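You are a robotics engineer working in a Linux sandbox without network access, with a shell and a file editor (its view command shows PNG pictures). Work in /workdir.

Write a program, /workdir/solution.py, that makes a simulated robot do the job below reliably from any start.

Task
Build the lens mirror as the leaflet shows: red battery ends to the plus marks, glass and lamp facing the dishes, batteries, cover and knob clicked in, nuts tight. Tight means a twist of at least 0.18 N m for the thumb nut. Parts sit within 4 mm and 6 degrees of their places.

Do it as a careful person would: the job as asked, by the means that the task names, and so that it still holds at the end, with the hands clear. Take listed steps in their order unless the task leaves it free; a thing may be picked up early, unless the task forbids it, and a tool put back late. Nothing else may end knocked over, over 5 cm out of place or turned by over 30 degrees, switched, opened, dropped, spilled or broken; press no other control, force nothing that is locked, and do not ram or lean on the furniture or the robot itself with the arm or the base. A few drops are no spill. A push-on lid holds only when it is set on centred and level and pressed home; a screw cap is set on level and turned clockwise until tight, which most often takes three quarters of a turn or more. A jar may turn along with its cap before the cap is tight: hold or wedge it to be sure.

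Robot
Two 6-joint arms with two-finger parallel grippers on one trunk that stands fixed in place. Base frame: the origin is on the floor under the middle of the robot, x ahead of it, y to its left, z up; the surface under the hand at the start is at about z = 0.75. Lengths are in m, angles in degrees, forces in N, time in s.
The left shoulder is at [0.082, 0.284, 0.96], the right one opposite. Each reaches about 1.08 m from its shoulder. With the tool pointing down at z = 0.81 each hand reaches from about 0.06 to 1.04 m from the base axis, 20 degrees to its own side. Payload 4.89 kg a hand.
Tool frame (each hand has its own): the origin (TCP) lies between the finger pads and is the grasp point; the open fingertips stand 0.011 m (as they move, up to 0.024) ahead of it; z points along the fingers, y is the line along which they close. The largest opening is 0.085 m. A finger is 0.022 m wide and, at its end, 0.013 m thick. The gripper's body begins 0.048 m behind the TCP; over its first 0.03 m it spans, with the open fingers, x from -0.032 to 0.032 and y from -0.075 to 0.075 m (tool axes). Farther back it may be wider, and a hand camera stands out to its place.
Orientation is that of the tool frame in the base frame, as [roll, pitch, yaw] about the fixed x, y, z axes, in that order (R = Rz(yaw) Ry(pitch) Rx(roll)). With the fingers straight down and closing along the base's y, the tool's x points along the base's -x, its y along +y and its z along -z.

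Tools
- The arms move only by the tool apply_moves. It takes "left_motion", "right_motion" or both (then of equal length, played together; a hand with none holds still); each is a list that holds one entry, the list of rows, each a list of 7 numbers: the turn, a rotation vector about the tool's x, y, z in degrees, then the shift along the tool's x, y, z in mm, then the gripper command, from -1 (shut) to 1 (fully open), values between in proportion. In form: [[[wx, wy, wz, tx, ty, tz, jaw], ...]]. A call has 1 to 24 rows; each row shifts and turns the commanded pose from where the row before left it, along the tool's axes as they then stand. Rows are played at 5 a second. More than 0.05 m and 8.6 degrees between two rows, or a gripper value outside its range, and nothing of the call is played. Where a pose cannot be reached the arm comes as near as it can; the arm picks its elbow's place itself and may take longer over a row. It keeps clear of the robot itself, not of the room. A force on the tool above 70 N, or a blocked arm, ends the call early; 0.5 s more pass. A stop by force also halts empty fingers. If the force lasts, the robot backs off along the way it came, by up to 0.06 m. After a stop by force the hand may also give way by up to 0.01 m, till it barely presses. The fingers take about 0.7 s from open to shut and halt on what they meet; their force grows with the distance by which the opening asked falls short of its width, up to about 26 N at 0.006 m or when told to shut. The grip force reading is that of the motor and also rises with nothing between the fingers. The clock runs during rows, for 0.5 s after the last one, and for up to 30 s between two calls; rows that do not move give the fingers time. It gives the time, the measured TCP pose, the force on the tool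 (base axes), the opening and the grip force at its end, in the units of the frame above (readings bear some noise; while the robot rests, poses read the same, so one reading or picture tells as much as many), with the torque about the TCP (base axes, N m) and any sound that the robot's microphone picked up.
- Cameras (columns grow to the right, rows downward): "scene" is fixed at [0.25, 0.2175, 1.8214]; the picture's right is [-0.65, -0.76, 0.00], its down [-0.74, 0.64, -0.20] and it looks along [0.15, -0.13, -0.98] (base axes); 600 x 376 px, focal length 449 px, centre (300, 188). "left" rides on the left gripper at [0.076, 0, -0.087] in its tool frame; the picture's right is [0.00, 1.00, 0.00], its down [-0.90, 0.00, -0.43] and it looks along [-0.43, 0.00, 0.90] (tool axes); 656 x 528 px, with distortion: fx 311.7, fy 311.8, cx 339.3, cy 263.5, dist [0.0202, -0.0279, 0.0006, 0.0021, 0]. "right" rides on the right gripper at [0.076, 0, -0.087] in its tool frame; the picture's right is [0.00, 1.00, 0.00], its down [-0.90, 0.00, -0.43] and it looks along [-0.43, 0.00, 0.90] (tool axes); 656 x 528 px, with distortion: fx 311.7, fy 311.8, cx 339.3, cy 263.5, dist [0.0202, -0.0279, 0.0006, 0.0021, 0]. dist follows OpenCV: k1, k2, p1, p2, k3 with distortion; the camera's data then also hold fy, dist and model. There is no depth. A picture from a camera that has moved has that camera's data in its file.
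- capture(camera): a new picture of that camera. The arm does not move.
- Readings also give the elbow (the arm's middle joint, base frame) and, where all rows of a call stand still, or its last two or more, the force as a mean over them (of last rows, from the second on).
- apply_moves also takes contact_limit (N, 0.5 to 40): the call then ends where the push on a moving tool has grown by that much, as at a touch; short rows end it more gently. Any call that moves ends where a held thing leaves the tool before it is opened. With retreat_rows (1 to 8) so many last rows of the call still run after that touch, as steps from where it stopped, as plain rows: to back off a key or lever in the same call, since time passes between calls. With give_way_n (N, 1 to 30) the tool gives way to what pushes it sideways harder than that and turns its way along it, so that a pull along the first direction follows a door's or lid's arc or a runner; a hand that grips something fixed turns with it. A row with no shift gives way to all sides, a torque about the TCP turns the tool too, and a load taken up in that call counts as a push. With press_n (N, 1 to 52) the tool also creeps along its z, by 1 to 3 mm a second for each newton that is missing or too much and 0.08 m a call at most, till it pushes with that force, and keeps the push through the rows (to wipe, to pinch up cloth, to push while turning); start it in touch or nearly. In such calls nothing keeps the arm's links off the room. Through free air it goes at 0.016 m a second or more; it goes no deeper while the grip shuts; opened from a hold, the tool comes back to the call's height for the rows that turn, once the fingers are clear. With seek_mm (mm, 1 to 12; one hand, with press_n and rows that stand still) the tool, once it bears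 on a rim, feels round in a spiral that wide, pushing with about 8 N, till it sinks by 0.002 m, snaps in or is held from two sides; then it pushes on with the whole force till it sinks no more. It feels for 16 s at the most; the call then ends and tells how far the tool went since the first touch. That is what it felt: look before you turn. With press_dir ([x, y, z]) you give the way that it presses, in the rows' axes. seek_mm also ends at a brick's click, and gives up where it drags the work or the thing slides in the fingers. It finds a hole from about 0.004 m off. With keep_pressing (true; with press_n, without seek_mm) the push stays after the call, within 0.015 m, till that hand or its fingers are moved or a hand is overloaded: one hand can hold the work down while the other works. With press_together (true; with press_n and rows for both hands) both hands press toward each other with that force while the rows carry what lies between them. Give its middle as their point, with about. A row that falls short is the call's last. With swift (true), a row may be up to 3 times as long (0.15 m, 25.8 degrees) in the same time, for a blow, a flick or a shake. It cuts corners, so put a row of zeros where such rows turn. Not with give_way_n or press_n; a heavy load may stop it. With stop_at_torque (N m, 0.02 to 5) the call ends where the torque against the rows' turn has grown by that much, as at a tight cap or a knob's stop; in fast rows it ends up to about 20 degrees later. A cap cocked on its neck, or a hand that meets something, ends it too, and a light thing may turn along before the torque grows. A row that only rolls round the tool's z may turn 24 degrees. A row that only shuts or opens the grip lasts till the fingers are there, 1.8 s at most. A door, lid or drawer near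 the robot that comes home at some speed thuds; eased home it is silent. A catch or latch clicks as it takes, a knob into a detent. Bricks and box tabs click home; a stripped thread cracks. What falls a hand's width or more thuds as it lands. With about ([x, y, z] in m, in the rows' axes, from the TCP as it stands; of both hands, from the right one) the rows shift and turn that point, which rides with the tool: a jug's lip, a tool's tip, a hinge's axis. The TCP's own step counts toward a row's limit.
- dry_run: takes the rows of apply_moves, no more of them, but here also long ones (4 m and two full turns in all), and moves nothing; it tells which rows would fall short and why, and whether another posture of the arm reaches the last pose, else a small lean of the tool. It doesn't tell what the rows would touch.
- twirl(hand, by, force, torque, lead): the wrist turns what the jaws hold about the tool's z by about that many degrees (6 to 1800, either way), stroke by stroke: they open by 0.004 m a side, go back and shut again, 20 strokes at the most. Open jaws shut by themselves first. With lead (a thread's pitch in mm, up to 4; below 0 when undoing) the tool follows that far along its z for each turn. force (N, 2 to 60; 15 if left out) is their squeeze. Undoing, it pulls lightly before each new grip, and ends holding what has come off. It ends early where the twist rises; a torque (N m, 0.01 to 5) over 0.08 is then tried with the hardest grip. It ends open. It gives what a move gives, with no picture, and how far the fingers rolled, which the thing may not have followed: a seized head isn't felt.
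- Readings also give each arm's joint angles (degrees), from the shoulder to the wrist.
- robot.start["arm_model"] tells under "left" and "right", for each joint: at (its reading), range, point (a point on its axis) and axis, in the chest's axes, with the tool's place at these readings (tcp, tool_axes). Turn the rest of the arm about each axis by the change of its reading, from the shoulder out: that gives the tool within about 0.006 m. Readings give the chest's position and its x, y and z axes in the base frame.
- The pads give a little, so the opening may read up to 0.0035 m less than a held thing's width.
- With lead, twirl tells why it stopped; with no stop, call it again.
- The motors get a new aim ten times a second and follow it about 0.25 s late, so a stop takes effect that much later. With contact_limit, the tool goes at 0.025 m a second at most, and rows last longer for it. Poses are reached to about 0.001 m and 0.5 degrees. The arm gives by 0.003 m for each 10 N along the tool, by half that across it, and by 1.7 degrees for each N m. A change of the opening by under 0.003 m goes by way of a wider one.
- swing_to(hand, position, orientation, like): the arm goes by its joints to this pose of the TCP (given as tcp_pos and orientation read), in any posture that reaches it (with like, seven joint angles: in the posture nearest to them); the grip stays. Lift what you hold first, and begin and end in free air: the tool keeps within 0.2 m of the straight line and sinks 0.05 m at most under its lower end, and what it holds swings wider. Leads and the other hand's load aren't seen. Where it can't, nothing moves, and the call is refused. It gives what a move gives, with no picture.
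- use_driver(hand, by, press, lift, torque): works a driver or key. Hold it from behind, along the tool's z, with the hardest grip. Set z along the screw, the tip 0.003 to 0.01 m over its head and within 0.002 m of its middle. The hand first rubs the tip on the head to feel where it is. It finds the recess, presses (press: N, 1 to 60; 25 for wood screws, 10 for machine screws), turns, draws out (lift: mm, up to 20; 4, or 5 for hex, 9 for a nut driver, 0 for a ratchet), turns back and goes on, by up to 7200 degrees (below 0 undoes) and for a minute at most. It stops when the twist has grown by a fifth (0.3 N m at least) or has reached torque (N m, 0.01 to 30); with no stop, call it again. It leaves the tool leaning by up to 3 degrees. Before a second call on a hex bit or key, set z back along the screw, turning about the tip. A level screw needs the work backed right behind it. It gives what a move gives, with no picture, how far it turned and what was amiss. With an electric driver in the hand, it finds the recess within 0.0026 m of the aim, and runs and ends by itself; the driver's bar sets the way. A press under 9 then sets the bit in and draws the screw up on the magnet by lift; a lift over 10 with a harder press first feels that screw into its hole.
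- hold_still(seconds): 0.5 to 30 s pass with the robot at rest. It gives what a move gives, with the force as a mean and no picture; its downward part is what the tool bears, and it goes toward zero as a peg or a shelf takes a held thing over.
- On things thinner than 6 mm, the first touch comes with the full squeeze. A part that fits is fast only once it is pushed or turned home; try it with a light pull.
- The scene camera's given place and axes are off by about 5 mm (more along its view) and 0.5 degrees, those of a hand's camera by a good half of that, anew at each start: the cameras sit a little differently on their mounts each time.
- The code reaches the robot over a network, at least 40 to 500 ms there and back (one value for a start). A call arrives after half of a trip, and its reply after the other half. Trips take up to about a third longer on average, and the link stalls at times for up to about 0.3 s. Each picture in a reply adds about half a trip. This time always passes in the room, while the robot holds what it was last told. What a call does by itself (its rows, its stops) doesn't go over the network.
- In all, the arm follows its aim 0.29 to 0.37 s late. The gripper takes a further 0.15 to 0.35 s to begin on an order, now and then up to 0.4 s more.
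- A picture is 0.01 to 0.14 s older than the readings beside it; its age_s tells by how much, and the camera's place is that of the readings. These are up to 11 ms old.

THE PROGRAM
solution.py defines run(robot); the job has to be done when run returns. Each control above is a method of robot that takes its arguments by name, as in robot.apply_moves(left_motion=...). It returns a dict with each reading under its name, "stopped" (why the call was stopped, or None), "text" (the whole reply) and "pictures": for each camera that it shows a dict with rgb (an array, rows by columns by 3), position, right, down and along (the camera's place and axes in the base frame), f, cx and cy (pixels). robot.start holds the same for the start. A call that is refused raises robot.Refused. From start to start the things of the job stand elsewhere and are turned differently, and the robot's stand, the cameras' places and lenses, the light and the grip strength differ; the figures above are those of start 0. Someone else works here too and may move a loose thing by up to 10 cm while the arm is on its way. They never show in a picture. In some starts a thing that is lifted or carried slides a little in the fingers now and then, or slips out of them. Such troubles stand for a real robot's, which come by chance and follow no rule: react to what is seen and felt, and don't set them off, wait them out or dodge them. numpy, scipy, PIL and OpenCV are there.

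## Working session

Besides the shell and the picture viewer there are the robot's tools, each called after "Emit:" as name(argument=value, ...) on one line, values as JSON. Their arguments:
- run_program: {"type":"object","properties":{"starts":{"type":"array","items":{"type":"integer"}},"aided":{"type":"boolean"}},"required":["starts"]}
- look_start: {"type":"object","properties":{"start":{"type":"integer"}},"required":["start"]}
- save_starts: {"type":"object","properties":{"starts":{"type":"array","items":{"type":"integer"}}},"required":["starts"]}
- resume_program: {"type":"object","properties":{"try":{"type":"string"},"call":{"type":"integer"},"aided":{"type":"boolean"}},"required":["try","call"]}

Start 0 reads:
clock: 0.0
left_tcp_pos: [0.6348, 0.3757, 1.0715]
left_orientation: [180.0, 0.0, 180.0]
left_ft_force: [-1.0, 0.0, -0.2]
left_ft_torque: [0.0, 0.02, -0.01]
left_finger_gap: 0.0853
left_gripper_force: 0.1
left_joint angles: [-9.0, 10.1, 0.0, 89.5, 99.5, 90.0, -9.0]
left_elbow: [0.1315, 0.4244, 1.3804]
right_tcp_pos: [0.6075, -0.0735, 1.0304]
right_orientation: [-180.0, 0.0, -180.0]
right_ft_force: [-0.6, 0.2, 0.5]
right_ft_torque: [-0.01, -0.01, -0.01]
right_finger_gap: 0.0853
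right_gripper_force: 0.1
right_joint angles: [20.4, 20.8, 0.0, 81.7, 102.5, 90.0, 20.4]
right_elbow: [0.1986, -0.3612, 1.3573]
chest position: [0.0, 0.0, 0.9598]
chest axes: [[1.0, 0.0, 0.0], [0.0, 1.0, 0.0], [0.0, 0.0, 1.0]]
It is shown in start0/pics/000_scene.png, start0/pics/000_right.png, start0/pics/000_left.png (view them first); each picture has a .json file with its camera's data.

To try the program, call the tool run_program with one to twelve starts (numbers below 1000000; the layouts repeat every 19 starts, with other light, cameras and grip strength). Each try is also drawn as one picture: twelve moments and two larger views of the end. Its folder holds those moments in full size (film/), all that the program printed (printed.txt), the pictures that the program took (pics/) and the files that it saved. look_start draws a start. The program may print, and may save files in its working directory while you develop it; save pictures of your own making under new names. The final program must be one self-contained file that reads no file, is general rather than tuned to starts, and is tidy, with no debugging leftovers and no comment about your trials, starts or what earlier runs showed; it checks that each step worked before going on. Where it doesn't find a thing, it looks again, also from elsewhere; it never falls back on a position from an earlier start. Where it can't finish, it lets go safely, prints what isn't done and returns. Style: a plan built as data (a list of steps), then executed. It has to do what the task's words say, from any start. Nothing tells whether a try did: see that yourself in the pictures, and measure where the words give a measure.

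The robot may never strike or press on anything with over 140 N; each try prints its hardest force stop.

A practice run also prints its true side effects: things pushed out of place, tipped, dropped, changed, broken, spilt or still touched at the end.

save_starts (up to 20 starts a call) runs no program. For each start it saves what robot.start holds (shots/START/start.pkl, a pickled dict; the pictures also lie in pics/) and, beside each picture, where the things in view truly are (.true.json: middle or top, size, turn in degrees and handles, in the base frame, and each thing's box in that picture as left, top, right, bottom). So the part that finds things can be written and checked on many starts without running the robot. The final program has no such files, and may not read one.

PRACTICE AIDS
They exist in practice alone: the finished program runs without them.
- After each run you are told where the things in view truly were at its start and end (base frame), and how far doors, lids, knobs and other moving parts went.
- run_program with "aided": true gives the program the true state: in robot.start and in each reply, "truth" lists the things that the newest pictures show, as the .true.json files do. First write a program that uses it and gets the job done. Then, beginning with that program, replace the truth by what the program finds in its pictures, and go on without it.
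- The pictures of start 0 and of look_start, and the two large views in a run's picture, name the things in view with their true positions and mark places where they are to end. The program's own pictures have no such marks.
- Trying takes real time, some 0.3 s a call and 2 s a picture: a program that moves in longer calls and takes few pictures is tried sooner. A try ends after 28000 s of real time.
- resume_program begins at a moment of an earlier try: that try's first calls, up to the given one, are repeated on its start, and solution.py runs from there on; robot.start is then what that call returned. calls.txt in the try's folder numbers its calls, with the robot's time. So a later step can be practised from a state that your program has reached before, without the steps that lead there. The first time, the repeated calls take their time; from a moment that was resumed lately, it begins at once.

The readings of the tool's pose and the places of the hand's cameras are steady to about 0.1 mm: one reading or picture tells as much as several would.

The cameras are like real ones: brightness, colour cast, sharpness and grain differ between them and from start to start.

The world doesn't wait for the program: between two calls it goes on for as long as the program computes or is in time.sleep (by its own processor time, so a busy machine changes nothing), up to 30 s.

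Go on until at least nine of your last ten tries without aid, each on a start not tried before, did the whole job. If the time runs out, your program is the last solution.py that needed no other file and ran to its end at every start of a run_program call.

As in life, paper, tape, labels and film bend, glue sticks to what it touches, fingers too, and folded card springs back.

```bash
cd /workdir; ls -laR . | head -60; cat start0/pics/*.json; nproc; free -g; python3 -c "import cv2, scipy, numpy; print(cv2.__version__, scipy.__version__, numpy.__version__)"; python3 --version
```

```text
.:
total 16
drwxr-xr-x  4 agent agent 4096 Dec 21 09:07 .
drwxr-xr-x 22 root  root  4096 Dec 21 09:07 ..
drwxr-xr-x  2 agent agent 4096 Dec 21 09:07 pics
drwxr-xr-x  3 agent agent 4096 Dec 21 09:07 start0

./pics:
total 8
drwxr-xr-x 2 agent agent 4096 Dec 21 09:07 .
drwxr-xr-x 4 agent agent 4096 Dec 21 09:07 ..

./start0:
total 12
drwxr-xr-x 3 agent agent 4096 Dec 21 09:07 .
drwxr-xr-x 4 agent agent 4096 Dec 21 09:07 ..
drwxr-xr-x 2 agent agent 4096 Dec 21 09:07 pics

./start0/pics:
total 1164
drwxr-xr-x 2 agent agent   4096 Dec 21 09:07 .
drwxr-xr-x 3 agent agent   4096 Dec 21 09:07 ..
-rw-r--r-- 1 agent agent    273 Jan  1  1970 000_left.json
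-rw-r--r-- 1 agent agent 411774 Jan  1  1970 000_left.png
-rw-r--r-- 1 agent agent    274 Jan  1  1970 000_right.json
-rw-r--r-- 1 agent agent 417509 Jan  1  1970 000_right.png
-rw-r--r-- 1 agent agent    196 Jan  1  1970 000_scene.json
-rw-r--r-- 1 agent agent 339054 Jan  1  1970 000_scene.png
{"position": [0.5581, 0.3759, 1.1584], "right": [0.0001, 1.0, 0.0006], "down": [0.9026, -0.0003, 0.4306], "along": [0.4306, 0.0005, -0.9026], "f": 311.7, "cx": 339.3, "cy": 263.5, "fy": 311.8, "dist": [0.0202, -0.0279, 0.0006, 0.0021, 0], "model": "radial", "age_s": 0.046}{"position": [0.5313, -0.0734, 1.1166], "right": [0.0001, 1.0, 0.0008], "down": [0.9025, -0.0005, 0.4307], "along": [0.4307, 0.0007, -0.9025], "f": 311.7, "cx": 339.3, "cy": 263.5, "fy": 311.8, "dist": [0.0202, -0.0279, 0.0006, 0.0021, 0], "model": "radial", "age_s": 0.045}{"position": [0.25, 0.2175, 1.8214], "right": [-0.6519, -0.7583, 0.0], "down": [-0.7427, 0.6385, -0.202], "along": [0.1532, -0.1317, -0.9794], "f": 449.4, "cx": 300.0, "cy": 188.0, "age_s": 0.045}2
               total        used        free      shared  buff/cache   available
Mem:               3           0           3           0           0           3
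Swap:              0           0           0
4.12.0 1.16.1 2.3.5
Python 3.13.15
```

View /workdir/start0/pics/000_scene.png

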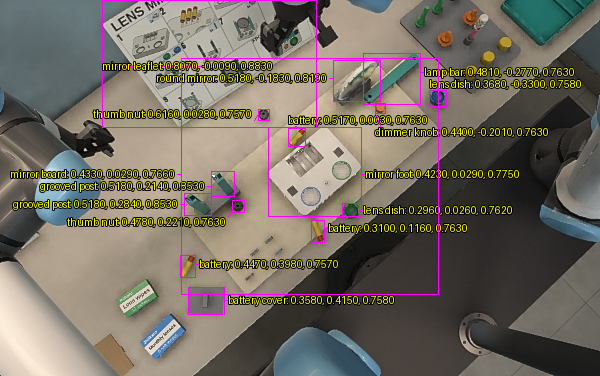

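View /workdir/start0/pics/000_right.png

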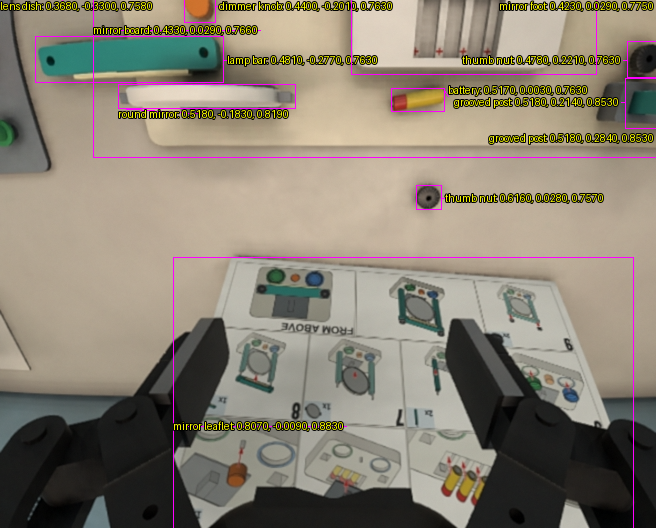

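View /workdir/start0/pics/000_left.png

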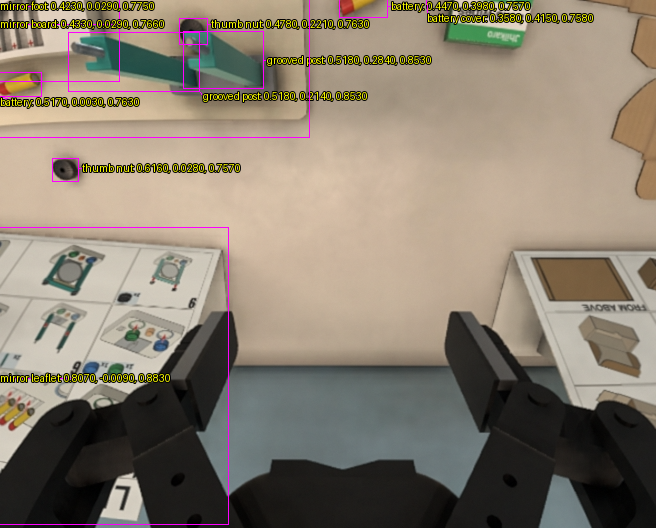

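Emit:
save_starts(starts=[0,1,2,3,4,5,6,7,8,9,10,11,12,13,14,15,16,17,18])

```text
shots/0: start.pkl, pics/000_scene.true.json, pics/000_right.true.json, pics/000_left.true.json
shots/1: start.pkl, pics/000_scene.true.json, pics/000_right.true.json, pics/000_left.true.json
shots/2: start.pkl, pics/000_scene.true.json, pics/000_right.true.json, pics/000_left.true.json
shots/3: start.pkl, pics/000_scene.true.json, pics/000_right.true.json, pics/000_left.true.json
shots/4: start.pkl, pics/000_scene.true.json, pics/000_right.true.json, pics/000_left.true.json
shots/5: start.pkl, pics/000_scene.true.json, pics/000_right.true.json, pics/000_left.true.json
shots/6: start.pkl, pics/000_scene.true.json, pics/000_right.true.json, pics/000_left.true.json
shots/7: start.pkl, pics/000_scene.true.json, pics/000_right.true.json, pics/000_left.true.json
shots/8: start.pkl, pics/000_scene.true.json, pics/000_right.true.json, pics/000_left.true.json
shots/9: start.pkl, pics/000_scene.true.json, pics/000_right.true.json, pics/000_left.true.json
shots/10: start.pkl, pics/000_scene.true.json, pics/000_right.true.json, pics/000_left.true.json
shots/11: start.pkl, pics/000_scene.true.json, pics/000_right.true.json, pics/000_left.true.json
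shots/12: start.pkl, pics/000_scene.true.json, pics/000_right.true.json, pics/000_left.true.json
shots/13: start.pkl, pics/000_scene.true.json, pics/000_right.true.json, pics/000_left.true.json
shots/14: start.pkl, pics/000_scene.true.json, pics/000_right.true.json, pics/000_left.true.json
shots/15: start.pkl, pics/000_scene.true.json, pics/000_right.true.json, pics/000_left.true.json
shots/16: start.pkl, pics/000_scene.true.json, pics/000_right.true.json, pics/000_left.true.json
shots/17: start.pkl, pics/000_scene.true.json, pics/000_right.true.json, pics/000_left.true.json
shots/18: start.pkl, pics/000_scene.true.json, pics/000_right.true.json, pics/000_left.true.json
```

Emit:
look_start(start=1)

```text
clock: 0.0
left_tcp_pos: [0.6078, 0.334, 1.0446]
left_orientation: [180.0, 0.0, -180.0]
left_ft_force: [-0.6, -0.5, -0.6]
left_ft_torque: [-0.01, 0.0, 0.03]
left_finger_gap: 0.0851
left_gripper_force: 0.1
left_joint angles: [-5.1, 7.8, 0.0, 96.1, 104.0, 90.0, -5.0]
left_elbow: [0.1185, 0.4193, 1.3832]
right_tcp_pos: [0.5371, -0.16, 1.0845]
right_orientation: [-180.0, 0.0, -180.0]
right_ft_force: [0.3, 0.5, -0.5]
right_ft_torque: [0.0, 0.02, 0.02]
right_finger_gap: 0.0849
right_gripper_force: 0.0
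right_joint angles: [14.3, 5.2, 0.0, 93.1, 98.3, 90.0, 14.3]
right_elbow: [0.0944, -0.4007, 1.3844]
chest position: [-0.0002, -0.0, 0.9598]
chest axes: [[1.0, 0.0, 0.0], [0.0, 1.0, 0.0], [0.0, 0.0, 1.0]]
pictures: runs/002_start1/pics/000_scene.png, runs/002_start1/pics/000_right.png, runs/002_start1/pics/000_left.png
```

```bash
cd /workdir; ls -R shots/0 runs; cat shots/0/pics/000_scene.true.json; echo; python3 -c "
import pickle
s=pickle.load(open('shots/0/start.pkl','rb'))
for k,v in s.items():
    if k=='pictures':
        for c,p in v.items(): print(c,{a:(b if a!='rgb' else b.shape) for a,b in p.items()})
    else: print(k,v)
"
```

```text
runs:
002_start1

runs/002_start1:
pics

runs/002_start1/pics:
000_left.json
000_left.png
000_right.json
000_right.png
000_scene.json
000_scene.png

shots/0:
pics
start.pkl

shots/0/pics:
000_left.json
000_left.png
000_left.true.json
000_right.json
000_right.png
000_right.true.json
000_scene.json
000_scene.png
000_scene.true.json
{"time_s": 0.0, "things": [{"name": "grooved post", "centre": [0.518, 0.284, 0.853], "size": [0.018, 0.02, 0.187], "yaw": -90.0, "tilt": 0, "foot_top_z": [0.76, 0.947], "box": [184, 193, 211, 215]}, {"name": "lens dish", "centre": [0.368, -0.33, 0.758], "size": [0.038, 0.038, 0.016], "yaw": -101.0, "tilt": 0, "foot_top_z": [0.75, 0.766], "box": [429, 90, 446, 106]}, {"name": "grooved post", "centre": [0.518, 0.214, 0.853], "size": [0.018, 0.02, 0.187], "yaw": -90.0, "tilt": 0, "foot_top_z": [0.76, 0.947], "box": [211, 171, 234, 196]}, {"name": "lens dish", "centre": [0.296, 0.026, 0.762], "size": [0.038, 0.038, 0.016], "yaw": 116.0, "tilt": 14, "foot_top_z": [0.748, 0.776], "box": [342, 203, 359, 219]}, {"name": "round mirror", "centre": [0.518, -0.183, 0.819], "size": [0.141, 0.012, 0.119], "yaw": -90.0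, "tilt": 0, "foot_top_z": [0.76, 0.879], "box": [333, 60, 380, 101]}, {"name": "lamp bar", "centre": [0.481, -0.277, 0.763], "size": [0.176, 0.03, 0.014], "yaw": 91.0, "tilt": 0, "foot_top_z": [0.756, 0.77], "box": [363, 53, 420, 104]}, {"name": "battery", "centre": [0.447, 0.398, 0.757], "size": [0.014, 0.05, 0.014], "yaw": -158.0, "tilt": 0, "foot_top_z": [0.75, 0.764], "box": [180, 255, 195, 277]}, {"name": "battery", "centre": [0.31, 0.116, 0.763], "size": [0.014, 0.05, 0.014], "yaw": 71.0, "tilt": 11, "foot_top_z": [0.755, 0.771], "box": [311, 220, 324, 242]}, {"name": "battery", "centre": [0.517, 0.003, 0.763], "size": [0.014, 0.05, 0.014], "yaw": -171.0, "tilt": 11, "foot_top_z": [0.755, 0.771], "box": [288, 128, 305, 146]}, {"name": "thumb nut", "centre": [0.616, 0.028, 0.757], "size": [0.026, 0.026, 0.014], "yaw": 40.0, "tilt": 0, "foot_top_z": [0.75, 0.764], "box": [258, 109, 269, 120]}, {"name": "thumb nut", "centre": [0.478, 0.221, 0.763], "size": [0.026, 0.026, 0.014], "yaw": -144.0, "tilt": 0, "foot_top_z": [0.756, 0.77], "box": [232, 200, 244, 212]}, {"name": "battery cover", "centre": [0.358, 0.415, 0.758], "size": [0.08, 0.06, 0.017], "yaw": -132.0, "tilt": 0, "foot_top_z": [0.75, 0.767], "box": [188, 287, 224, 314]}, {"name": "dimmer knob", "centre": [0.44, -0.201, 0.763], "size": [0.022, 0.022, 0.015], "yaw": -171.0, "tilt": 0, "foot_top_z": [0.756, 0.771], "box": [375, 103, 385, 113]}, {"name": "mirror leaflet", "centre": [0.807, -0.009, 0.883], "size": [0.42, 0.193, 0.265], "yaw": -95.0, "tilt": 0, "foot_top_z": [0.75, 1.015], "box": [102, 0, 316, 127]}, {"name": "mirror foot", "centre": [0.423, 0.029, 0.775], "size": [0.184, 0.138, 0.037], "yaw": -90.0, "tilt": 0, "foot_top_z": [0.756, 0.793], "box": [268, 127, 361, 216]}, {"name": "mirror board",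 "centre": [0.433, 0.029, 0.766], "size": [0.616, 0.256, 0.032], "yaw": -90.0, "tilt": 0, "foot_top_z": [0.75, 0.782], "box": [181, 58, 438, 294]}]}
stopped None
text clock: 0.0
left_tcp_pos: [0.6348, 0.3757, 1.0715]
left_orientation: [180.0, 0.0, 180.0]
left_ft_force: [-1.0, 0.0, -0.2]
left_ft_torque: [0.0, 0.02, -0.01]
left_finger_gap: 0.0853
left_gripper_force: 0.1
left_joint angles: [-9.0, 10.1, 0.0, 89.5, 99.5, 90.0, -9.0]
left_elbow: [0.1315, 0.4244, 1.3804]
right_tcp_pos: [0.6075, -0.0735, 1.0304]
right_orientation: [-180.0, 0.0, -180.0]
right_ft_force: [-0.6, 0.2, 0.5]
right_ft_torque: [-0.01, -0.01, -0.01]
right_finger_gap: 0.0853
right_gripper_force: 0.1
right_joint angles: [20.4, 20.8, 0.0, 81.7, 102.5, 90.0, 20.4]
right_elbow: [0.1986, -0.3612, 1.3573]
chest position: [0.0, 0.0, 0.9598]
chest axes: [[1.0, 0.0, 0.0], [0.0, 1.0, 0.0], [0.0, 0.0, 1.0]]
clock 0.0
left_tcp_pos [0.6348, 0.3757, 1.0715]
left_orientation [180.0, 0.0, 180.0]
left_ft_force [-1.0, 0.0, -0.2]
left_ft_torque [0.0, 0.02, -0.01]
left_finger_gap 0.0853
left_gripper_force 0.1
left_joint angles [-9.0, 10.1, 0.0, 89.5, 99.5, 90.0, -9.0]
left_elbow [0.1315, 0.4244, 1.3804]
right_tcp_pos [0.6075, -0.0735, 1.0304]
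right_orientation [-180.0, 0.0, -180.0]
right_ft_force [-0.6, 0.2, 0.5]
right_ft_torque [-0.01, -0.01, -0.01]
right_finger_gap 0.0853
right_gripper_force 0.1
right_joint angles [20.4, 20.8, 0.0, 81.7, 102.5, 90.0, 20.4]
right_elbow [0.1986, -0.3612, 1.3573]
chest position [0.0, 0.0, 0.9598]
chest axes [[1.0, 0.0, 0.0], [0.0, 1.0, 0.0], [0.0, 0.0, 1.0]]
scene {'position': array([0.25  , 0.2175, 1.8214]), 'right': array([-0.6519, -0.7583,  0.    ]), 'down': array([-0.7427,  0.6385, -0.202 ]), 'along': array([ 0.1532, -0.1317, -0.9794]), 'f': 449.4, 'cx': 300.0, 'cy': 188.0, 'age_s': 0.045, 'rgb': (376, 600, 3)}
right {'position': array([ 0.5313, -0.0734,  1.1166]), 'right': array([1.e-04, 1.e+00, 8.e-04]), 'down': array([ 9.025e-01, -5.000e-04,  4.307e-01]), 'along': array([ 4.307e-01,  7.000e-04, -9.025e-01]), 'f': 311.7, 'cx': 339.3, 'cy': 263.5, 'fy': 311.8, 'dist': array([ 0.0202, -0.0279,  0.0006,  0.0021,  0.    ]), 'model': 'radial', 'age_s': 0.045, 'rgb': (528, 656, 3)}
left {'position': array([0.5581, 0.3759, 1.1584]), 'right': array([1.e-04, 1.e+00, 6.e-04]), 'down': array([ 9.026e-01, -3.000e-04,  4.306e-01]), 'along': array([ 4.306e-01,  5.000e-04, -9.026e-01]), 'f': 311.7, 'cx': 339.3, 'cy': 263.5, 'fy': 311.8, 'dist': array([ 0.0202, -0.0279,  0.0006,  0.0021,  0.    ]), 'model': 'radial', 'age_s': 0.046, 'rgb': (528, 656, 3)}
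arm_model {'left': {'at': [-9.04, 10.06, 0.0, 89.48, 99.54, 90.0, -9.04], 'range': [[-170.0, 170.0], [-95.0, 112.0], [0.0, 0.0], [2.0, 164.0], [-66.0, 273.0], [-170.0, 170.0], [-175.0, 175.0]], 'point': [[0.06, 0.42, 0.0], [0.0817, 0.2837, 0.0], [0.0817, 0.2837, 0.0], [0.1344, 0.4247, 0.4185], [0.5162, 0.4855, 0.3535], [0.5362, 0.36, 0.3535], [0.6349, 0.3757, 0.2535]], 'axis': [[0.0, 0.0, -1.0], [-0.157, 0.9876, 0.0], [0.0, 0.0, 0.0], [-0.157, 0.9876, 0.0], [0.157, -0.9876, 0.0], [0.9876, 0.157, 0.0], [0.0, 0.0, 1.0]], 'slides': [False, False, False, False, False, False, False], 'tcp': [0.6349, 0.3757, 0.1114], 'tool_axes': [[-1.0, 0.0, 0.0], [0.0, 1.0, 0.0], [0.0, 0.0, -1.0]]}, 'right': {'at': [20.38, 20.81, 0.0, 81.67, 102.48, 90.0, 20.38], 'range': [[-170.0, 170.0], [-95.0, 112.0], [0.0, 0.0], [2.0, 164.0], [-66.0, 273.0], [-170.0, 170.0], [-175.0, 175.0]], 'point': [[0.06, -0.42, 0.0], [0.012, -0.2906, 0.0], [0.012, -0.2906, 0.0], [0.1991, -0.3609, 0.3973], [0.5579, -0.2276, 0.3125], [0.5137, -0.1085, 0.3125], [0.6074, -0.0737, 0.2125]], 'axis': [[0.0, 0.0, 1.0], [-0.3482, 0.9374, 0.0], [0.0, 0.0, 0.0], [-0.3482, 0.9374, 0.0], [0.3482, -0.9374, 0.0], [-0.9374, -0.3482, 0.0], [-0.0001, 0.0, -1.0]], 'slides': [False, False, False, False, False, False, False], 'tcp': [0.6074, -0.0737, 0.0705], 'tool_axes': [[-1.0, 0.0, 0.0001], [0.0, 1.0, 0.0], [-0.0001, 0.0, -1.0]]}}
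```

View /workdir/runs/002_start1/pics/000_scene.png

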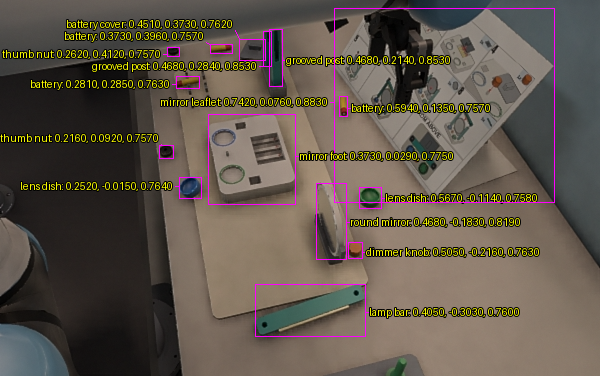

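```bash
cd /workdir; mkdir -p dev tmp; cat > dev/sheet.py <<'E'
import pickle, numpy as np, cv2, json
ims=[]
for i in range(19):
    s=pickle.load(open(f'shots/{i}/start.pkl','rb'))
    p=s['pictures']['scene']
    im=p['rgb'].copy()
    print(i,im.shape,p['position'],p['along'],p['f'],s['left_tcp_pos'],s['right_tcp_pos'], s['pictures']['left']['f'],s['pictures']['left']['rgb'].shape, s['chest position'])
    cv2.putText(im,str(i),(5,25),0,1,(255,255,0),2)
    ims.append(im)
ims.append(ims[0]*0)
for k in range(0,20,6):
    g=ims[k:k+6]
    while len(g)<6: g.append(ims[0]*0)
    sh=np.vstack([np.hstack(g[j:j+2]) for j in (0,2,4)])
    cv2.imwrite(f'tmp/sheet{k//6}.png',sh[:,:,::-1])
E
python3 dev/sheet.py
python3 - <<'E'
import json
for i in range(19):
    t=json.load(open(f'/workdir/shots/{i}/pics/000_scene.true.json'))['things']
    print('---',i, len(t))
    print('; '.join(f"{x['name'].split()[-1]} {x['centre'][0]:.3f},{x['centre'][1]:.3f},{x['centre'][2]:.3f} y{x['yaw']:.0f}"+(f" t{x['tilt']}" if x['tilt'] else '') for x in sorted(t,key=lambda x:x['name'])))
E
```

```text
0 (376, 600, 3) [0.25   0.2175 1.8214] [ 0.1532 -0.1317 -0.9794] 449.4 [0.6348, 0.3757, 1.0715] [0.6075, -0.0735, 1.0304] 311.7 (528, 656, 3) [0.0, 0.0, 0.9598]
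1 (376, 600, 3) [ 0.2939 -0.64    1.5116] [ 0.1556  0.6074 -0.779 ] 516.5 [0.6078, 0.334, 1.0446] [0.5371, -0.16, 1.0845] 311.7 (528, 656, 3) [-0.0002, -0.0, 0.9598]
2 (376, 600, 3) [0.1579 0.8351 1.377 ] [ 0.4152 -0.7184 -0.5581] 501.2 [0.5681, 0.509, 1.0825] [0.611, -0.0808, 1.0092] 311.7 (528, 656, 3) [0.0002, -0.0001, 0.96]
3 (376, 600, 3) [0.1101 0.3021 1.7063] [ 0.3005 -0.2217 -0.9277] 403.9 [0.4968, 0.3726, 1.0018] [0.5608, -0.0014, 1.0172] 311.7 (528, 656, 3) [0.0001, -0.0, 0.96]
4 (376, 600, 3) [ 0.2121 -0.3828  1.6139] [ 0.3381  0.4272 -0.8386] 440.2 [0.519, 0.212, 1.0994] [0.6462, -0.2709, 1.0068] 311.7 (528, 656, 3) [0.0001, -0.0001, 0.9599]
5 (376, 600, 3) [0.159  0.7549 1.4191] [ 0.2165 -0.7916 -0.5715] 411.1 [0.5456, 0.1287, 1.0758] [0.6453, -0.4302, 1.0854] 311.7 (528, 656, 3) [-0.0, 0.0001, 0.9599]
6 (376, 600, 3) [0.1382 0.6545 1.3631] [ 0.4225 -0.709  -0.5646] 483.9 [0.5858, 0.3527, 1.0628] [0.6526, -0.2192, 1.0373] 311.7 (528, 656, 3) [-0.0, 0.0002, 0.9599]
7 (376, 600, 3) [0.1897 0.1996 1.778 ] [ 0.2147 -0.3145 -0.9247] 403.6 [0.6091, 0.3422, 1.0585] [0.5201, -0.2088, 1.0311] 311.7 (528, 656, 3) [-0.0, 0.0001, 0.9601]
8 (376, 600, 3) [0.1694 0.091  1.7794] [ 0.204  -0.0158 -0.9788] 369.6 [0.589, 0.2435, 1.012] [0.6138, -0.16, 1.0175] 311.7 (528, 656, 3) [-0.0001, -0.0, 0.9598]
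9 (376, 600, 3) [ 0.2672 -0.3846  1.7583] [ 0.2502  0.341  -0.9062] 452.1 [0.6015, 0.1516, 1.0861] [0.6492, -0.418, 1.0397] 311.7 (528, 656, 3) [0.0002, 0.0001, 0.96]
10 (376, 600, 3) [ 0.401  -0.7552  1.4522] [ 0.0617  0.7354 -0.6749] 395.2 [0.6425, 0.2974, 1.063] [0.5959, -0.2398, 1.096] 311.7 (528, 656, 3) [-0.0, 0.0002, 0.9599]
11 (376, 600, 3) [0.0587 1.0566 1.6257] [ 0.278  -0.7302 -0.6241] 516.5 [0.6699, 0.3989, 1.0183] [0.5233, -0.2, 1.0755] 311.7 (528, 656, 3) [0.0002, -0.0001, 0.96]
12 (376, 600, 3) [0.3211 0.1395 1.7168] [ 0.2227 -0.2288 -0.9477] 366.4 [0.5571, 0.2358, 1.0086] [0.5218, -0.2053, 1.09] 311.7 (528, 656, 3) [-0.0002, 0.0, 0.9601]
13 (376, 600, 3) [0.1218 0.0523 1.7454] [ 0.3213  0.023  -0.9467] 383.3 [0.5399, 0.2793, 1.0929] [0.5307, -0.1802, 1.0521] 311.7 (528, 656, 3) [-0.0001, -0.0001, 0.9601]
14 (376, 600, 3) [0.2051 0.3553 1.6306] [ 0.3397 -0.5042 -0.7939] 418.2 [0.664, 0.167, 1.0297] [0.6182, -0.385, 1.0882] 311.7 (528, 656, 3) [0.0, -0.0001, 0.96]
15 (376, 600, 3) [ 0.1774 -0.6602  1.5185] [ 0.281   0.6017 -0.7477] 485.0 [0.6303, 0.4448, 1.1056] [0.5594, -0.0387, 1.0544] 311.7 (528, 656, 3) [-0.0001, -0.0, 0.96]
16 (376, 600, 3) [0.0726 0.9857 1.5705] [ 0.3296 -0.7191 -0.6118] 516.5 [0.5481, 0.2412, 1.0046] [0.625, -0.1908, 1.0038] 311.7 (528, 656, 3) [0.0, 0.0001, 0.9599]
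17 (376, 600, 3) [ 0.3427 -0.9065  1.3852] [ 0.1199  0.8028 -0.5841] 467.6 [0.5483, 0.1166, 1.0586] [0.6581, -0.4357, 1.0894] 311.7 (528, 656, 3) [0.0, -0.0002, 0.9601]
18 (376, 600, 3) [ 0.2242 -0.175   1.7761] [ 0.2484  0.0389 -0.9679] 380.8 [0.5251, 0.1964, 1.0512] [0.6686, -0.4061, 1.0678] 311.7 (528, 656, 3) [0.0, 0.0, 0.96]
--- 0 16
battery 0.447,0.398,0.757 y-158; battery 0.310,0.116,0.763 y71 t11; battery 0.517,0.003,0.763 y-171 t11; cover 0.358,0.415,0.758 y-132; knob 0.440,-0.201,0.763 y-171; post 0.518,0.284,0.853 y-90; post 0.518,0.214,0.853 y-90; bar 0.481,-0.277,0.763 y91; dish 0.368,-0.330,0.758 y-101; dish 0.296,0.026,0.762 y116 t14; board 0.433,0.029,0.766 y-90; foot 0.423,0.029,0.775 y-90; leaflet 0.807,-0.009,0.883 y-95; mirror 0.518,-0.183,0.819 y-90; nut 0.616,0.028,0.757 y40; nut 0.478,0.221,0.763 y-144
--- 1 16
battery 0.373,0.396,0.757 y-94 t87; battery 0.281,0.285,0.763 y98 t33; battery 0.594,0.135,0.757 y167 t58; cover 0.451,0.373,0.762 y63 t4; knob 0.505,-0.216,0.763 y157; post 0.468,0.284,0.853 y-90; post 0.468,0.214,0.853 y-90; bar 0.405,-0.303,0.760 y6 t14; dish 0.252,-0.015,0.764 y136 t20; dish 0.567,-0.114,0.758 y164; foot 0.373,0.029,0.775 y-90; leaflet 0.742,0.076,0.883 y-81; mirror 0.468,-0.183,0.819 y-90; nut 0.216,0.092,0.757 y126; nut 0.262,0.412,0.757 y157; box 0.413,0.530,0.758 y-95
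--- 2 16
battery 0.399,0.282,0.763 y-156 t11; battery 0.533,0.133,0.763 y-65 t11; battery 0.307,0.319,0.763 y-180 t11; cover 0.581,0.270,0.762 y-103 t7; knob 0.321,-0.170,0.763 y-23; post 0.518,0.284,0.853 y-90; post 0.518,0.214,0.853 y-90; bar 0.616,-0.023,0.760 y51 t3; dish 0.310,0.057,0.764 y-140; dish 0.411,-0.147,0.764 y-43; board 0.433,0.029,0.766 y-90; foot 0.423,0.029,0.775 y-90; leaflet 0.813,0.120,0.883 y-89; mirror 0.518,-0.183,0.819 y-90; nut 0.489,0.323,0.763 y94; nut 0.322,-0.074,0.763 y-74
--- 3 16
battery 0.420,0.336,0.763 y-47 t11; battery 0.488,0.082,0.763 y-124 t11; battery 0.402,0.235,0.763 y81 t11; cover 0.537,0.163,0.762 y-179 t6; knob 0.248,-0.028,0.761 y154 t24; post 0.468,0.284,0.853 y-90; post 0.468,0.214,0.853 y-90; bar 0.344,-0.181,0.763 y-66; dish 0.228,0.137,0.758 y62; dish 0.534,-0.134,0.758 y-24; foot 0.373,0.029,0.775 y-90; leaflet 0.709,0.057,0.883 y-95; mirror 0.468,-0.183,0.819 y-90; nut 0.238,0.214,0.757 y-159; nut 0.560,-0.060,0.757 y68; box 0.413,0.530,0.758 y-95
--- 4 16
battery 0.583,0.312,0.757 y-109; battery 0.653,0.243,0.757 y9; battery 0.439,0.315,0.757 y-19; cover 0.506,0.223,0.764 y76; knob 0.336,-0.278,0.757 y6; post 0.568,0.234,0.853 y-90; post 0.568,0.164,0.853 y-90; bar 0.476,-0.233,0.763 y-90; dish 0.338,-0.209,0.761 y118 t10; dish 0.632,-0.238,0.758 y42; peg 0.593,-0.485,0.795 y-90; peg 0.593,-0.545,0.795 y-90; mirror 0.568,-0.233,0.819 y-90; peg 0.518,-0.500,0.780 y-90; nut 0.577,0.073,0.763 y-85; nut 0.637,-0.147,0.757 y70
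--- 5 16
battery 0.363,0.094,0.763 y-103; battery 0.529,0.010,0.763 y3; battery 0.606,0.127,0.757 y68; cover 0.366,0.280,0.761 y44 t4; knob 0.339,-0.384,0.762 y-163 t28; post 0.518,0.184,0.853 y-90; post 0.518,0.114,0.853 y-90; bar 0.384,-0.247,0.763 y146; dish 0.579,-0.315,0.761 y129 t10; dish 0.604,-0.135,0.758 y-81; peg 0.543,-0.535,0.795 y-90; peg 0.543,-0.595,0.795 y-90; leaflet 0.750,-0.187,0.883 y-90; mirror 0.518,-0.283,0.819 y-90; nut 0.280,0.064,0.757 y-98; nut 0.478,0.274,0.757 y101
--- 6 16
battery 0.501,0.224,0.763 y97; battery 0.502,0.290,0.757 y1; battery 0.568,-0.060,0.763 y175; cover 0.622,-0.157,0.763 y-97 t9; knob 0.601,-0.238,0.763 y5; post 0.568,0.184,0.853 y-90; post 0.568,0.114,0.853 y-90; bar 0.456,-0.425,0.757 y176; dish 0.341,-0.042,0.761 y93 t11; dish 0.591,0.035,0.764 y-144; foot 0.473,-0.071,0.775 y-90; leaflet 0.840,-0.061,0.883 y-99; mirror 0.568,-0.283,0.819 y-90; nut 0.438,0.232,0.763 y-124; nut 0.635,0.162,0.757 y-124; box 0.513,0.430,0.758 y-95
--- 7 16
battery 0.419,0.208,0.760 y7 t79; battery 0.606,0.212,0.757 y-108 t101; battery 0.490,0.168,0.763 y35 t11; cover 0.627,-0.099,0.763 y-62 t6; knob 0.328,-0.258,0.757 y-100; post 0.568,0.134,0.853 y-90; post 0.568,0.064,0.853 y-90; bar 0.476,-0.333,0.763 y-90; dish 0.329,-0.400,0.758 y12; dish 0.340,-0.194,0.761 y-124 t11; board 0.483,-0.121,0.766 y-90; foot 0.473,-0.121,0.775 y-90; mirror 0.568,-0.333,0.819 y-90; nut 0.441,0.276,0.757 y133; nut 0.319,0.090,0.757 y-122; box 0.513,0.380,0.758 y-95
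--- 8 16
battery 0.269,0.138,0.757 y135 t93; battery 0.277,0.310,0.757 y43; battery 0.278,-0.035,0.757 y83 t11; cover 0.451,0.309,0.764 y108; knob 0.268,-0.267,0.757 y-107; post 0.518,0.284,0.853 y-90; post 0.518,0.214,0.853 y-90; bar 0.441,-0.306,0.757 y-171; dish 0.575,-0.246,0.761 y-65 t11; dish 0.260,-0.112,0.758 y-71; peg 0.543,-0.435,0.795 y-90; board 0.433,0.029,0.766 y-90; leaflet 0.772,-0.095,0.883 y-105; mirror 0.518,-0.183,0.819 y-90; nut 0.586,0.096,0.757 y22; nut 0.345,0.190,0.763 y-90
--- 9 16
battery 0.470,0.053,0.763 y89; battery 0.276,-0.028,0.757 y-89; battery 0.324,0.260,0.757 y93 t146; cover 0.438,0.229,0.764 y54; knob 0.473,-0.309,0.763 y-36; post 0.518,0.184,0.853 y-90; post 0.518,0.114,0.853 y-90; bar 0.426,-0.283,0.763 y-90; dish 0.620,-0.201,0.758 y34; dish 0.580,-0.024,0.758 y-78; peg 0.543,-0.535,0.795 y-90; peg 0.543,-0.595,0.795 y-90; mirror 0.518,-0.283,0.819 y-90; peg 0.468,-0.550,0.780 y-90; nut 0.317,-0.157,0.763 y81; nut 0.283,-0.214,0.757 y150
--- 10 16
battery 0.391,0.244,0.757 y-178 t34; battery 0.569,0.210,0.763 y71; battery 0.709,0.047,0.757 y34; cover 0.394,-0.087,0.763 y-76 t8; knob 0.382,-0.395,0.757 y-164; post 0.618,0.234,0.853 y-90; post 0.618,0.164,0.853 y-90; bar 0.488,-0.238,0.763 y103; dish 0.676,-0.143,0.761 y130 t11; dish 0.396,-0.259,0.762 y37 t14; peg 0.643,-0.485,0.795 y-90; leaflet 0.863,-0.095,0.883 y-87; mirror 0.618,-0.233,0.819 y-90; nut 0.372,0.072,0.757 y180; nut 0.380,0.160,0.757 y-107; box 0.563,0.480,0.758 y-95
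--- 11 16
battery 0.253,0.008,0.757 y53 t168; battery 0.328,0.326,0.757 y-112; battery 0.269,0.155,0.757 y175; cover 0.656,0.167,0.758 y47; knob 0.566,-0.212,0.762 y8 t28; post 0.518,0.234,0.853 y-90; post 0.518,0.164,0.853 y-90; bar 0.459,-0.260,0.763 y83; dish 0.396,-0.263,0.764 y-16; dish 0.558,-0.072,0.764 y49; foot 0.423,-0.021,0.775 y-90; leaflet 0.717,-0.156,0.883 y-93; mirror 0.518,-0.233,0.819 y-90; nut 0.535,0.320,0.757 y-138; nut 0.314,0.244,0.763 y94; box 0.463,0.480,0.758 y-95
--- 12 16
battery 0.582,0.210,0.760 y170 t13; battery 0.538,0.208,0.760 y-27 t15; battery 0.644,0.199,0.757 y-98; cover 0.755,0.016,0.760 y-9 t2; knob 0.414,-0.152,0.757 y122; post 0.668,0.134,0.853 y-90; post 0.668,0.064,0.853 y-90; bar 0.538,-0.392,0.763 y171; box 0.508,0.385,0.759 y-86; dish 0.733,-0.238,0.758 y13; dish 0.471,-0.157,0.764 y-179; foot 0.573,-0.121,0.775 y-90; mirror 0.668,-0.333,0.819 y-90; nut 0.448,-0.013,0.760 y165 t36; nut 0.419,0.183,0.757 y-23; box 0.613,0.380,0.758 y-95
--- 13 16
battery 0.458,0.295,0.763 y77; battery 0.601,0.181,0.763 y-3; battery 0.429,-0.087,0.763 y82; cover 0.638,0.332,0.762 y-68 t7; knob 0.522,-0.121,0.763 y134; post 0.568,0.284,0.853 y-90; post 0.568,0.214,0.853 y-90; bar 0.324,-0.197,0.757 y-88; dish 0.508,-0.235,0.764 y41; dish 0.671,-0.059,0.758 y-148; peg 0.593,-0.435,0.795 y-90; board 0.483,0.029,0.766 y-90; foot 0.473,0.029,0.775 y-90; mirror 0.568,-0.183,0.819 y-90; nut 0.335,0.027,0.757 y23; nut 0.317,0.179,0.757 y-114
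--- 14 16
battery 0.401,0.067,0.762 y98 t19; battery 0.495,0.117,0.763 y154 t11; battery 0.649,0.099,0.763 y3 t11; cover 0.743,0.114,0.758 y89; brush 0.528,-0.645,0.812 y-90; knob 0.668,-0.326,0.761 y-132 t23; post 0.618,0.134,0.853 y-90; post 0.618,0.064,0.853 y-90; bar 0.711,-0.299,0.757 y-88; dish 0.404,-0.461,0.758 y152; dish 0.526,-0.323,0.764 y57; peg 0.643,-0.585,0.795 y-90; mirror 0.618,-0.333,0.819 y-90; nut 0.677,-0.106,0.757 y-95; nut 0.526,0.224,0.757 y-77; box 0.563,0.380,0.758 y-95
--- 15 16
battery 0.429,0.297,0.763 y-56 t11; battery 0.502,0.164,0.763 y152 t11; battery 0.268,-0.023,0.757 y50 t19; cover 0.464,0.419,0.758 y-32; knob 0.301,-0.260,0.762 y31 t33; post 0.518,0.284,0.853 y-90; post 0.518,0.214,0.853 y-90; bar 0.622,-0.007,0.757 y-82; dish 0.303,-0.323,0.758 y110; dish 0.263,0.091,0.758 y-30; board 0.433,0.029,0.766 y-90; foot 0.423,0.029,0.775 y-90; leaflet 0.811,0.084,0.883 y-86; mirror 0.518,-0.183,0.819 y-90; nut 0.287,0.261,0.757 y-96; nut 0.612,0.294,0.757 y115
--- 16 16
battery 0.395,0.314,0.761 y67 t13; battery 0.467,0.354,0.760 y-173 t66; battery 0.653,0.308,0.763 y-12 t11; cover 0.562,0.232,0.764 y-95; knob 0.577,-0.193,0.763 y-4; post 0.618,0.284,0.853 y-90; post 0.618,0.214,0.853 y-90; bar 0.541,-0.343,0.757 y-14; dish 0.361,-0.221,0.758 y22; dish 0.686,-0.167,0.758 y143; peg 0.643,-0.435,0.795 y-90; board 0.533,0.029,0.766 y-90; foot 0.523,0.029,0.775 y-90; mirror 0.618,-0.183,0.819 y-90; nut 0.407,0.020,0.763 y46; nut 0.725,0.108,0.757 y-169
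--- 17 16
battery 0.456,0.030,0.763 y149; battery 0.600,0.231,0.757 y69; battery 0.553,0.015,0.763 y162; cover 0.513,0.245,0.758 y118; brush 0.528,-0.645,0.812 y-90; knob 0.687,-0.287,0.757 y11; post 0.618,0.134,0.853 y-90; post 0.618,0.064,0.853 y-90; bar 0.665,-0.055,0.762 y-104 t9; dish 0.386,-0.336,0.758 y47; dish 0.423,-0.441,0.762 y-66 t12; peg 0.643,-0.585,0.795 y-90; mirror 0.618,-0.333,0.819 y-90; peg 0.568,-0.600,0.780 y-90; nut 0.362,-0.138,0.757 y103; nut 0.547,0.100,0.763 y62
--- 18 16
battery 0.471,0.164,0.763 y-133 t11; battery 0.532,-0.007,0.763 y-84 t11; battery 0.543,0.241,0.757 y99; cover 0.642,0.104,0.762 y-137 t5; knob 0.627,-0.347,0.757 y118; post 0.568,0.134,0.853 y-90; post 0.568,0.064,0.853 y-90; bar 0.590,-0.143,0.763 y78; box 0.408,0.385,0.759 y-86; dish 0.358,-0.089,0.764 y-63; dish 0.343,0.046,0.762 y114 t12; peg 0.593,-0.585,0.795 y-90; mirror 0.568,-0.333,0.819 y-90; nut 0.693,-0.061,0.757 y117; nut 0.346,0.191,0.758 y169 t7; box 0.513,0.380,0.758 y-95
```

View /workdir/tmp/sheet0.png

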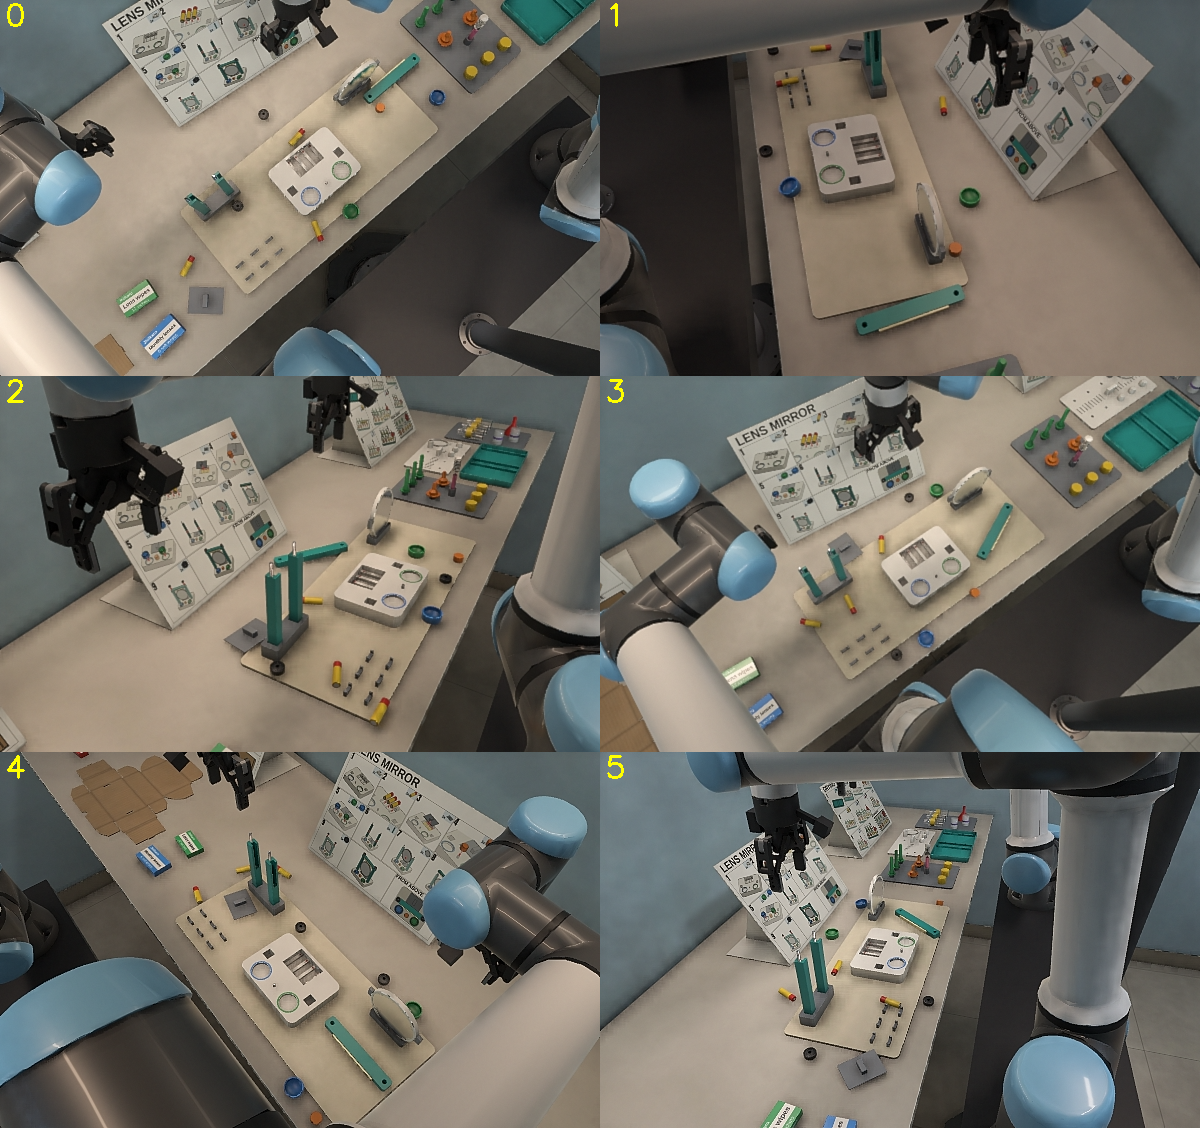

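```bash
cd /workdir; cat > dev/explib.py <<'E'
import numpy as np, cv2, pickle, json
from scipy.spatial.transform import Rotation as Rot

def unit(v):
    v=np.asarray(v,float); return v/np.linalg.norm(v)
def rz(a): return Rot.from_euler('z',a,degrees=True).as_matrix()
def ry(a): return Rot.from_euler('y',a,degrees=True).as_matrix()
def rx(a): return Rot.from_euler('x',a,degrees=True).as_matrix()
DOWN=np.diag([-1.,1.,-1.])
CAMP=np.array([0.076,0,-0.087])
CAMR=np.array([[0,1,0],[-0.9026,0,-0.4306],[-0.4306,0,0.9026]]).T
class Hand:
    def __init__(s,robot,name):
        s.robot=robot; s.name=name; s.r=robot.start; s.jaw=1.0
        s.read(robot.start)
    def read(s,r):
        s.r=r
        s.p=np.array(r[s.name+'_tcp_pos']); s.R=Rot.from_euler('xyz',r[s.name+'_orientation'],degrees=True).as_matrix()
        s.f=np.array(r[s.name+'_ft_force']); s.gap=r[s.name+'_finger_gap']
    def rows(s,p0,R0,p,R,jaw,step=0.045,turn=8):
        rv=Rot.from_matrix(R0.T@R).as_rotvec(degrees=True)
        n=max(1,int(np.ceil(max(np.linalg.norm(p-p0)/step,np.linalg.norm(rv)/turn))))
        out=[]
        for i in range(n):
            Ri=R0@Rot.from_rotvec(rv*i/n,degrees=True).as_matrix()
            out.append([*(rv/n),*(Ri.T@(p-p0)/n*1000),jaw])
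        return [[float(x) for x in r] for r in out]
    def play(s,rows,**kw):
        for i in range(0,len(rows),24):
            r=s.robot.apply_moves(**{s.name+'_motion':[rows[i:i+24]]},**kw); s.read(r)
            if r['stopped']: print('stopped',r['stopped']); break
        return r
    def go(s,p=None,R=None,jaw=None,step=0.045,turn=8,**kw):
        p=s.p if p is None else np.array(p,float); R=s.R if R is None else R
        if jaw is not None: s.jaw=jaw
        r=s.play(s.rows(s.p,s.R,p,R,s.jaw,step,turn),**kw)
        print(s.name,'go',np.round(p,4),'err mm',np.round((s.p-p)*1000,1),'deg',np.round(Rot.from_matrix(s.R@R.T).as_rotvec(degrees=True),2),'f',s.f,'gap',s.gap,'t',r['clock'],r[s.name+'_joint angles'])
        return r
    def campose(s,target,dist,Rtool):
        Rc=Rtool@CAMR
        return np.array(target)-Rc[:,2]*dist-Rtool@CAMP
    def snap(s,tag):
        r=s.robot.capture(camera=s.name)
        p=r['pictures'][s.name]
        pickle.dump(r,open(f'{tag}.pkl','wb'))
        cv2.imwrite(f'{tag}.png',p['rgb'][:,:,::-1])
        return r
E
cat > dev/exp1.py <<'E'
def run(robot):
    L=Hand(robot,'left'); H=Hand(robot,'right')
    print(json.dumps(robot.start['truth']))
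    r=L.go([0.5,0.5,1.1])
    print(r.keys()); print(r['text'])
    # leaflet
    R=rz(-5)@ry(-33)@DOWN
    c=np.array([0.78,-0.009,0.883])
    H.go(H.campose(c,0.36,R),R); r=H.snap('leaf_all')
    print(r.keys()); print(r['text'])
    up=rz(-5)@np.array([0.5,0,0.866]); side=rz(-5)@np.array([0,1.,0])
    for i,v in enumerate((0.09,0.0,-0.07)):
        for j,u in enumerate((0.11,0,-0.11)):
            H.go(H.campose(c+up*(v+0.03)+side*u,0.185,R),R); H.snap(f'leaf_{i}{j}')
E
cat dev/explib.py dev/exp1.py > solution.py
```

```text
(no output)
```

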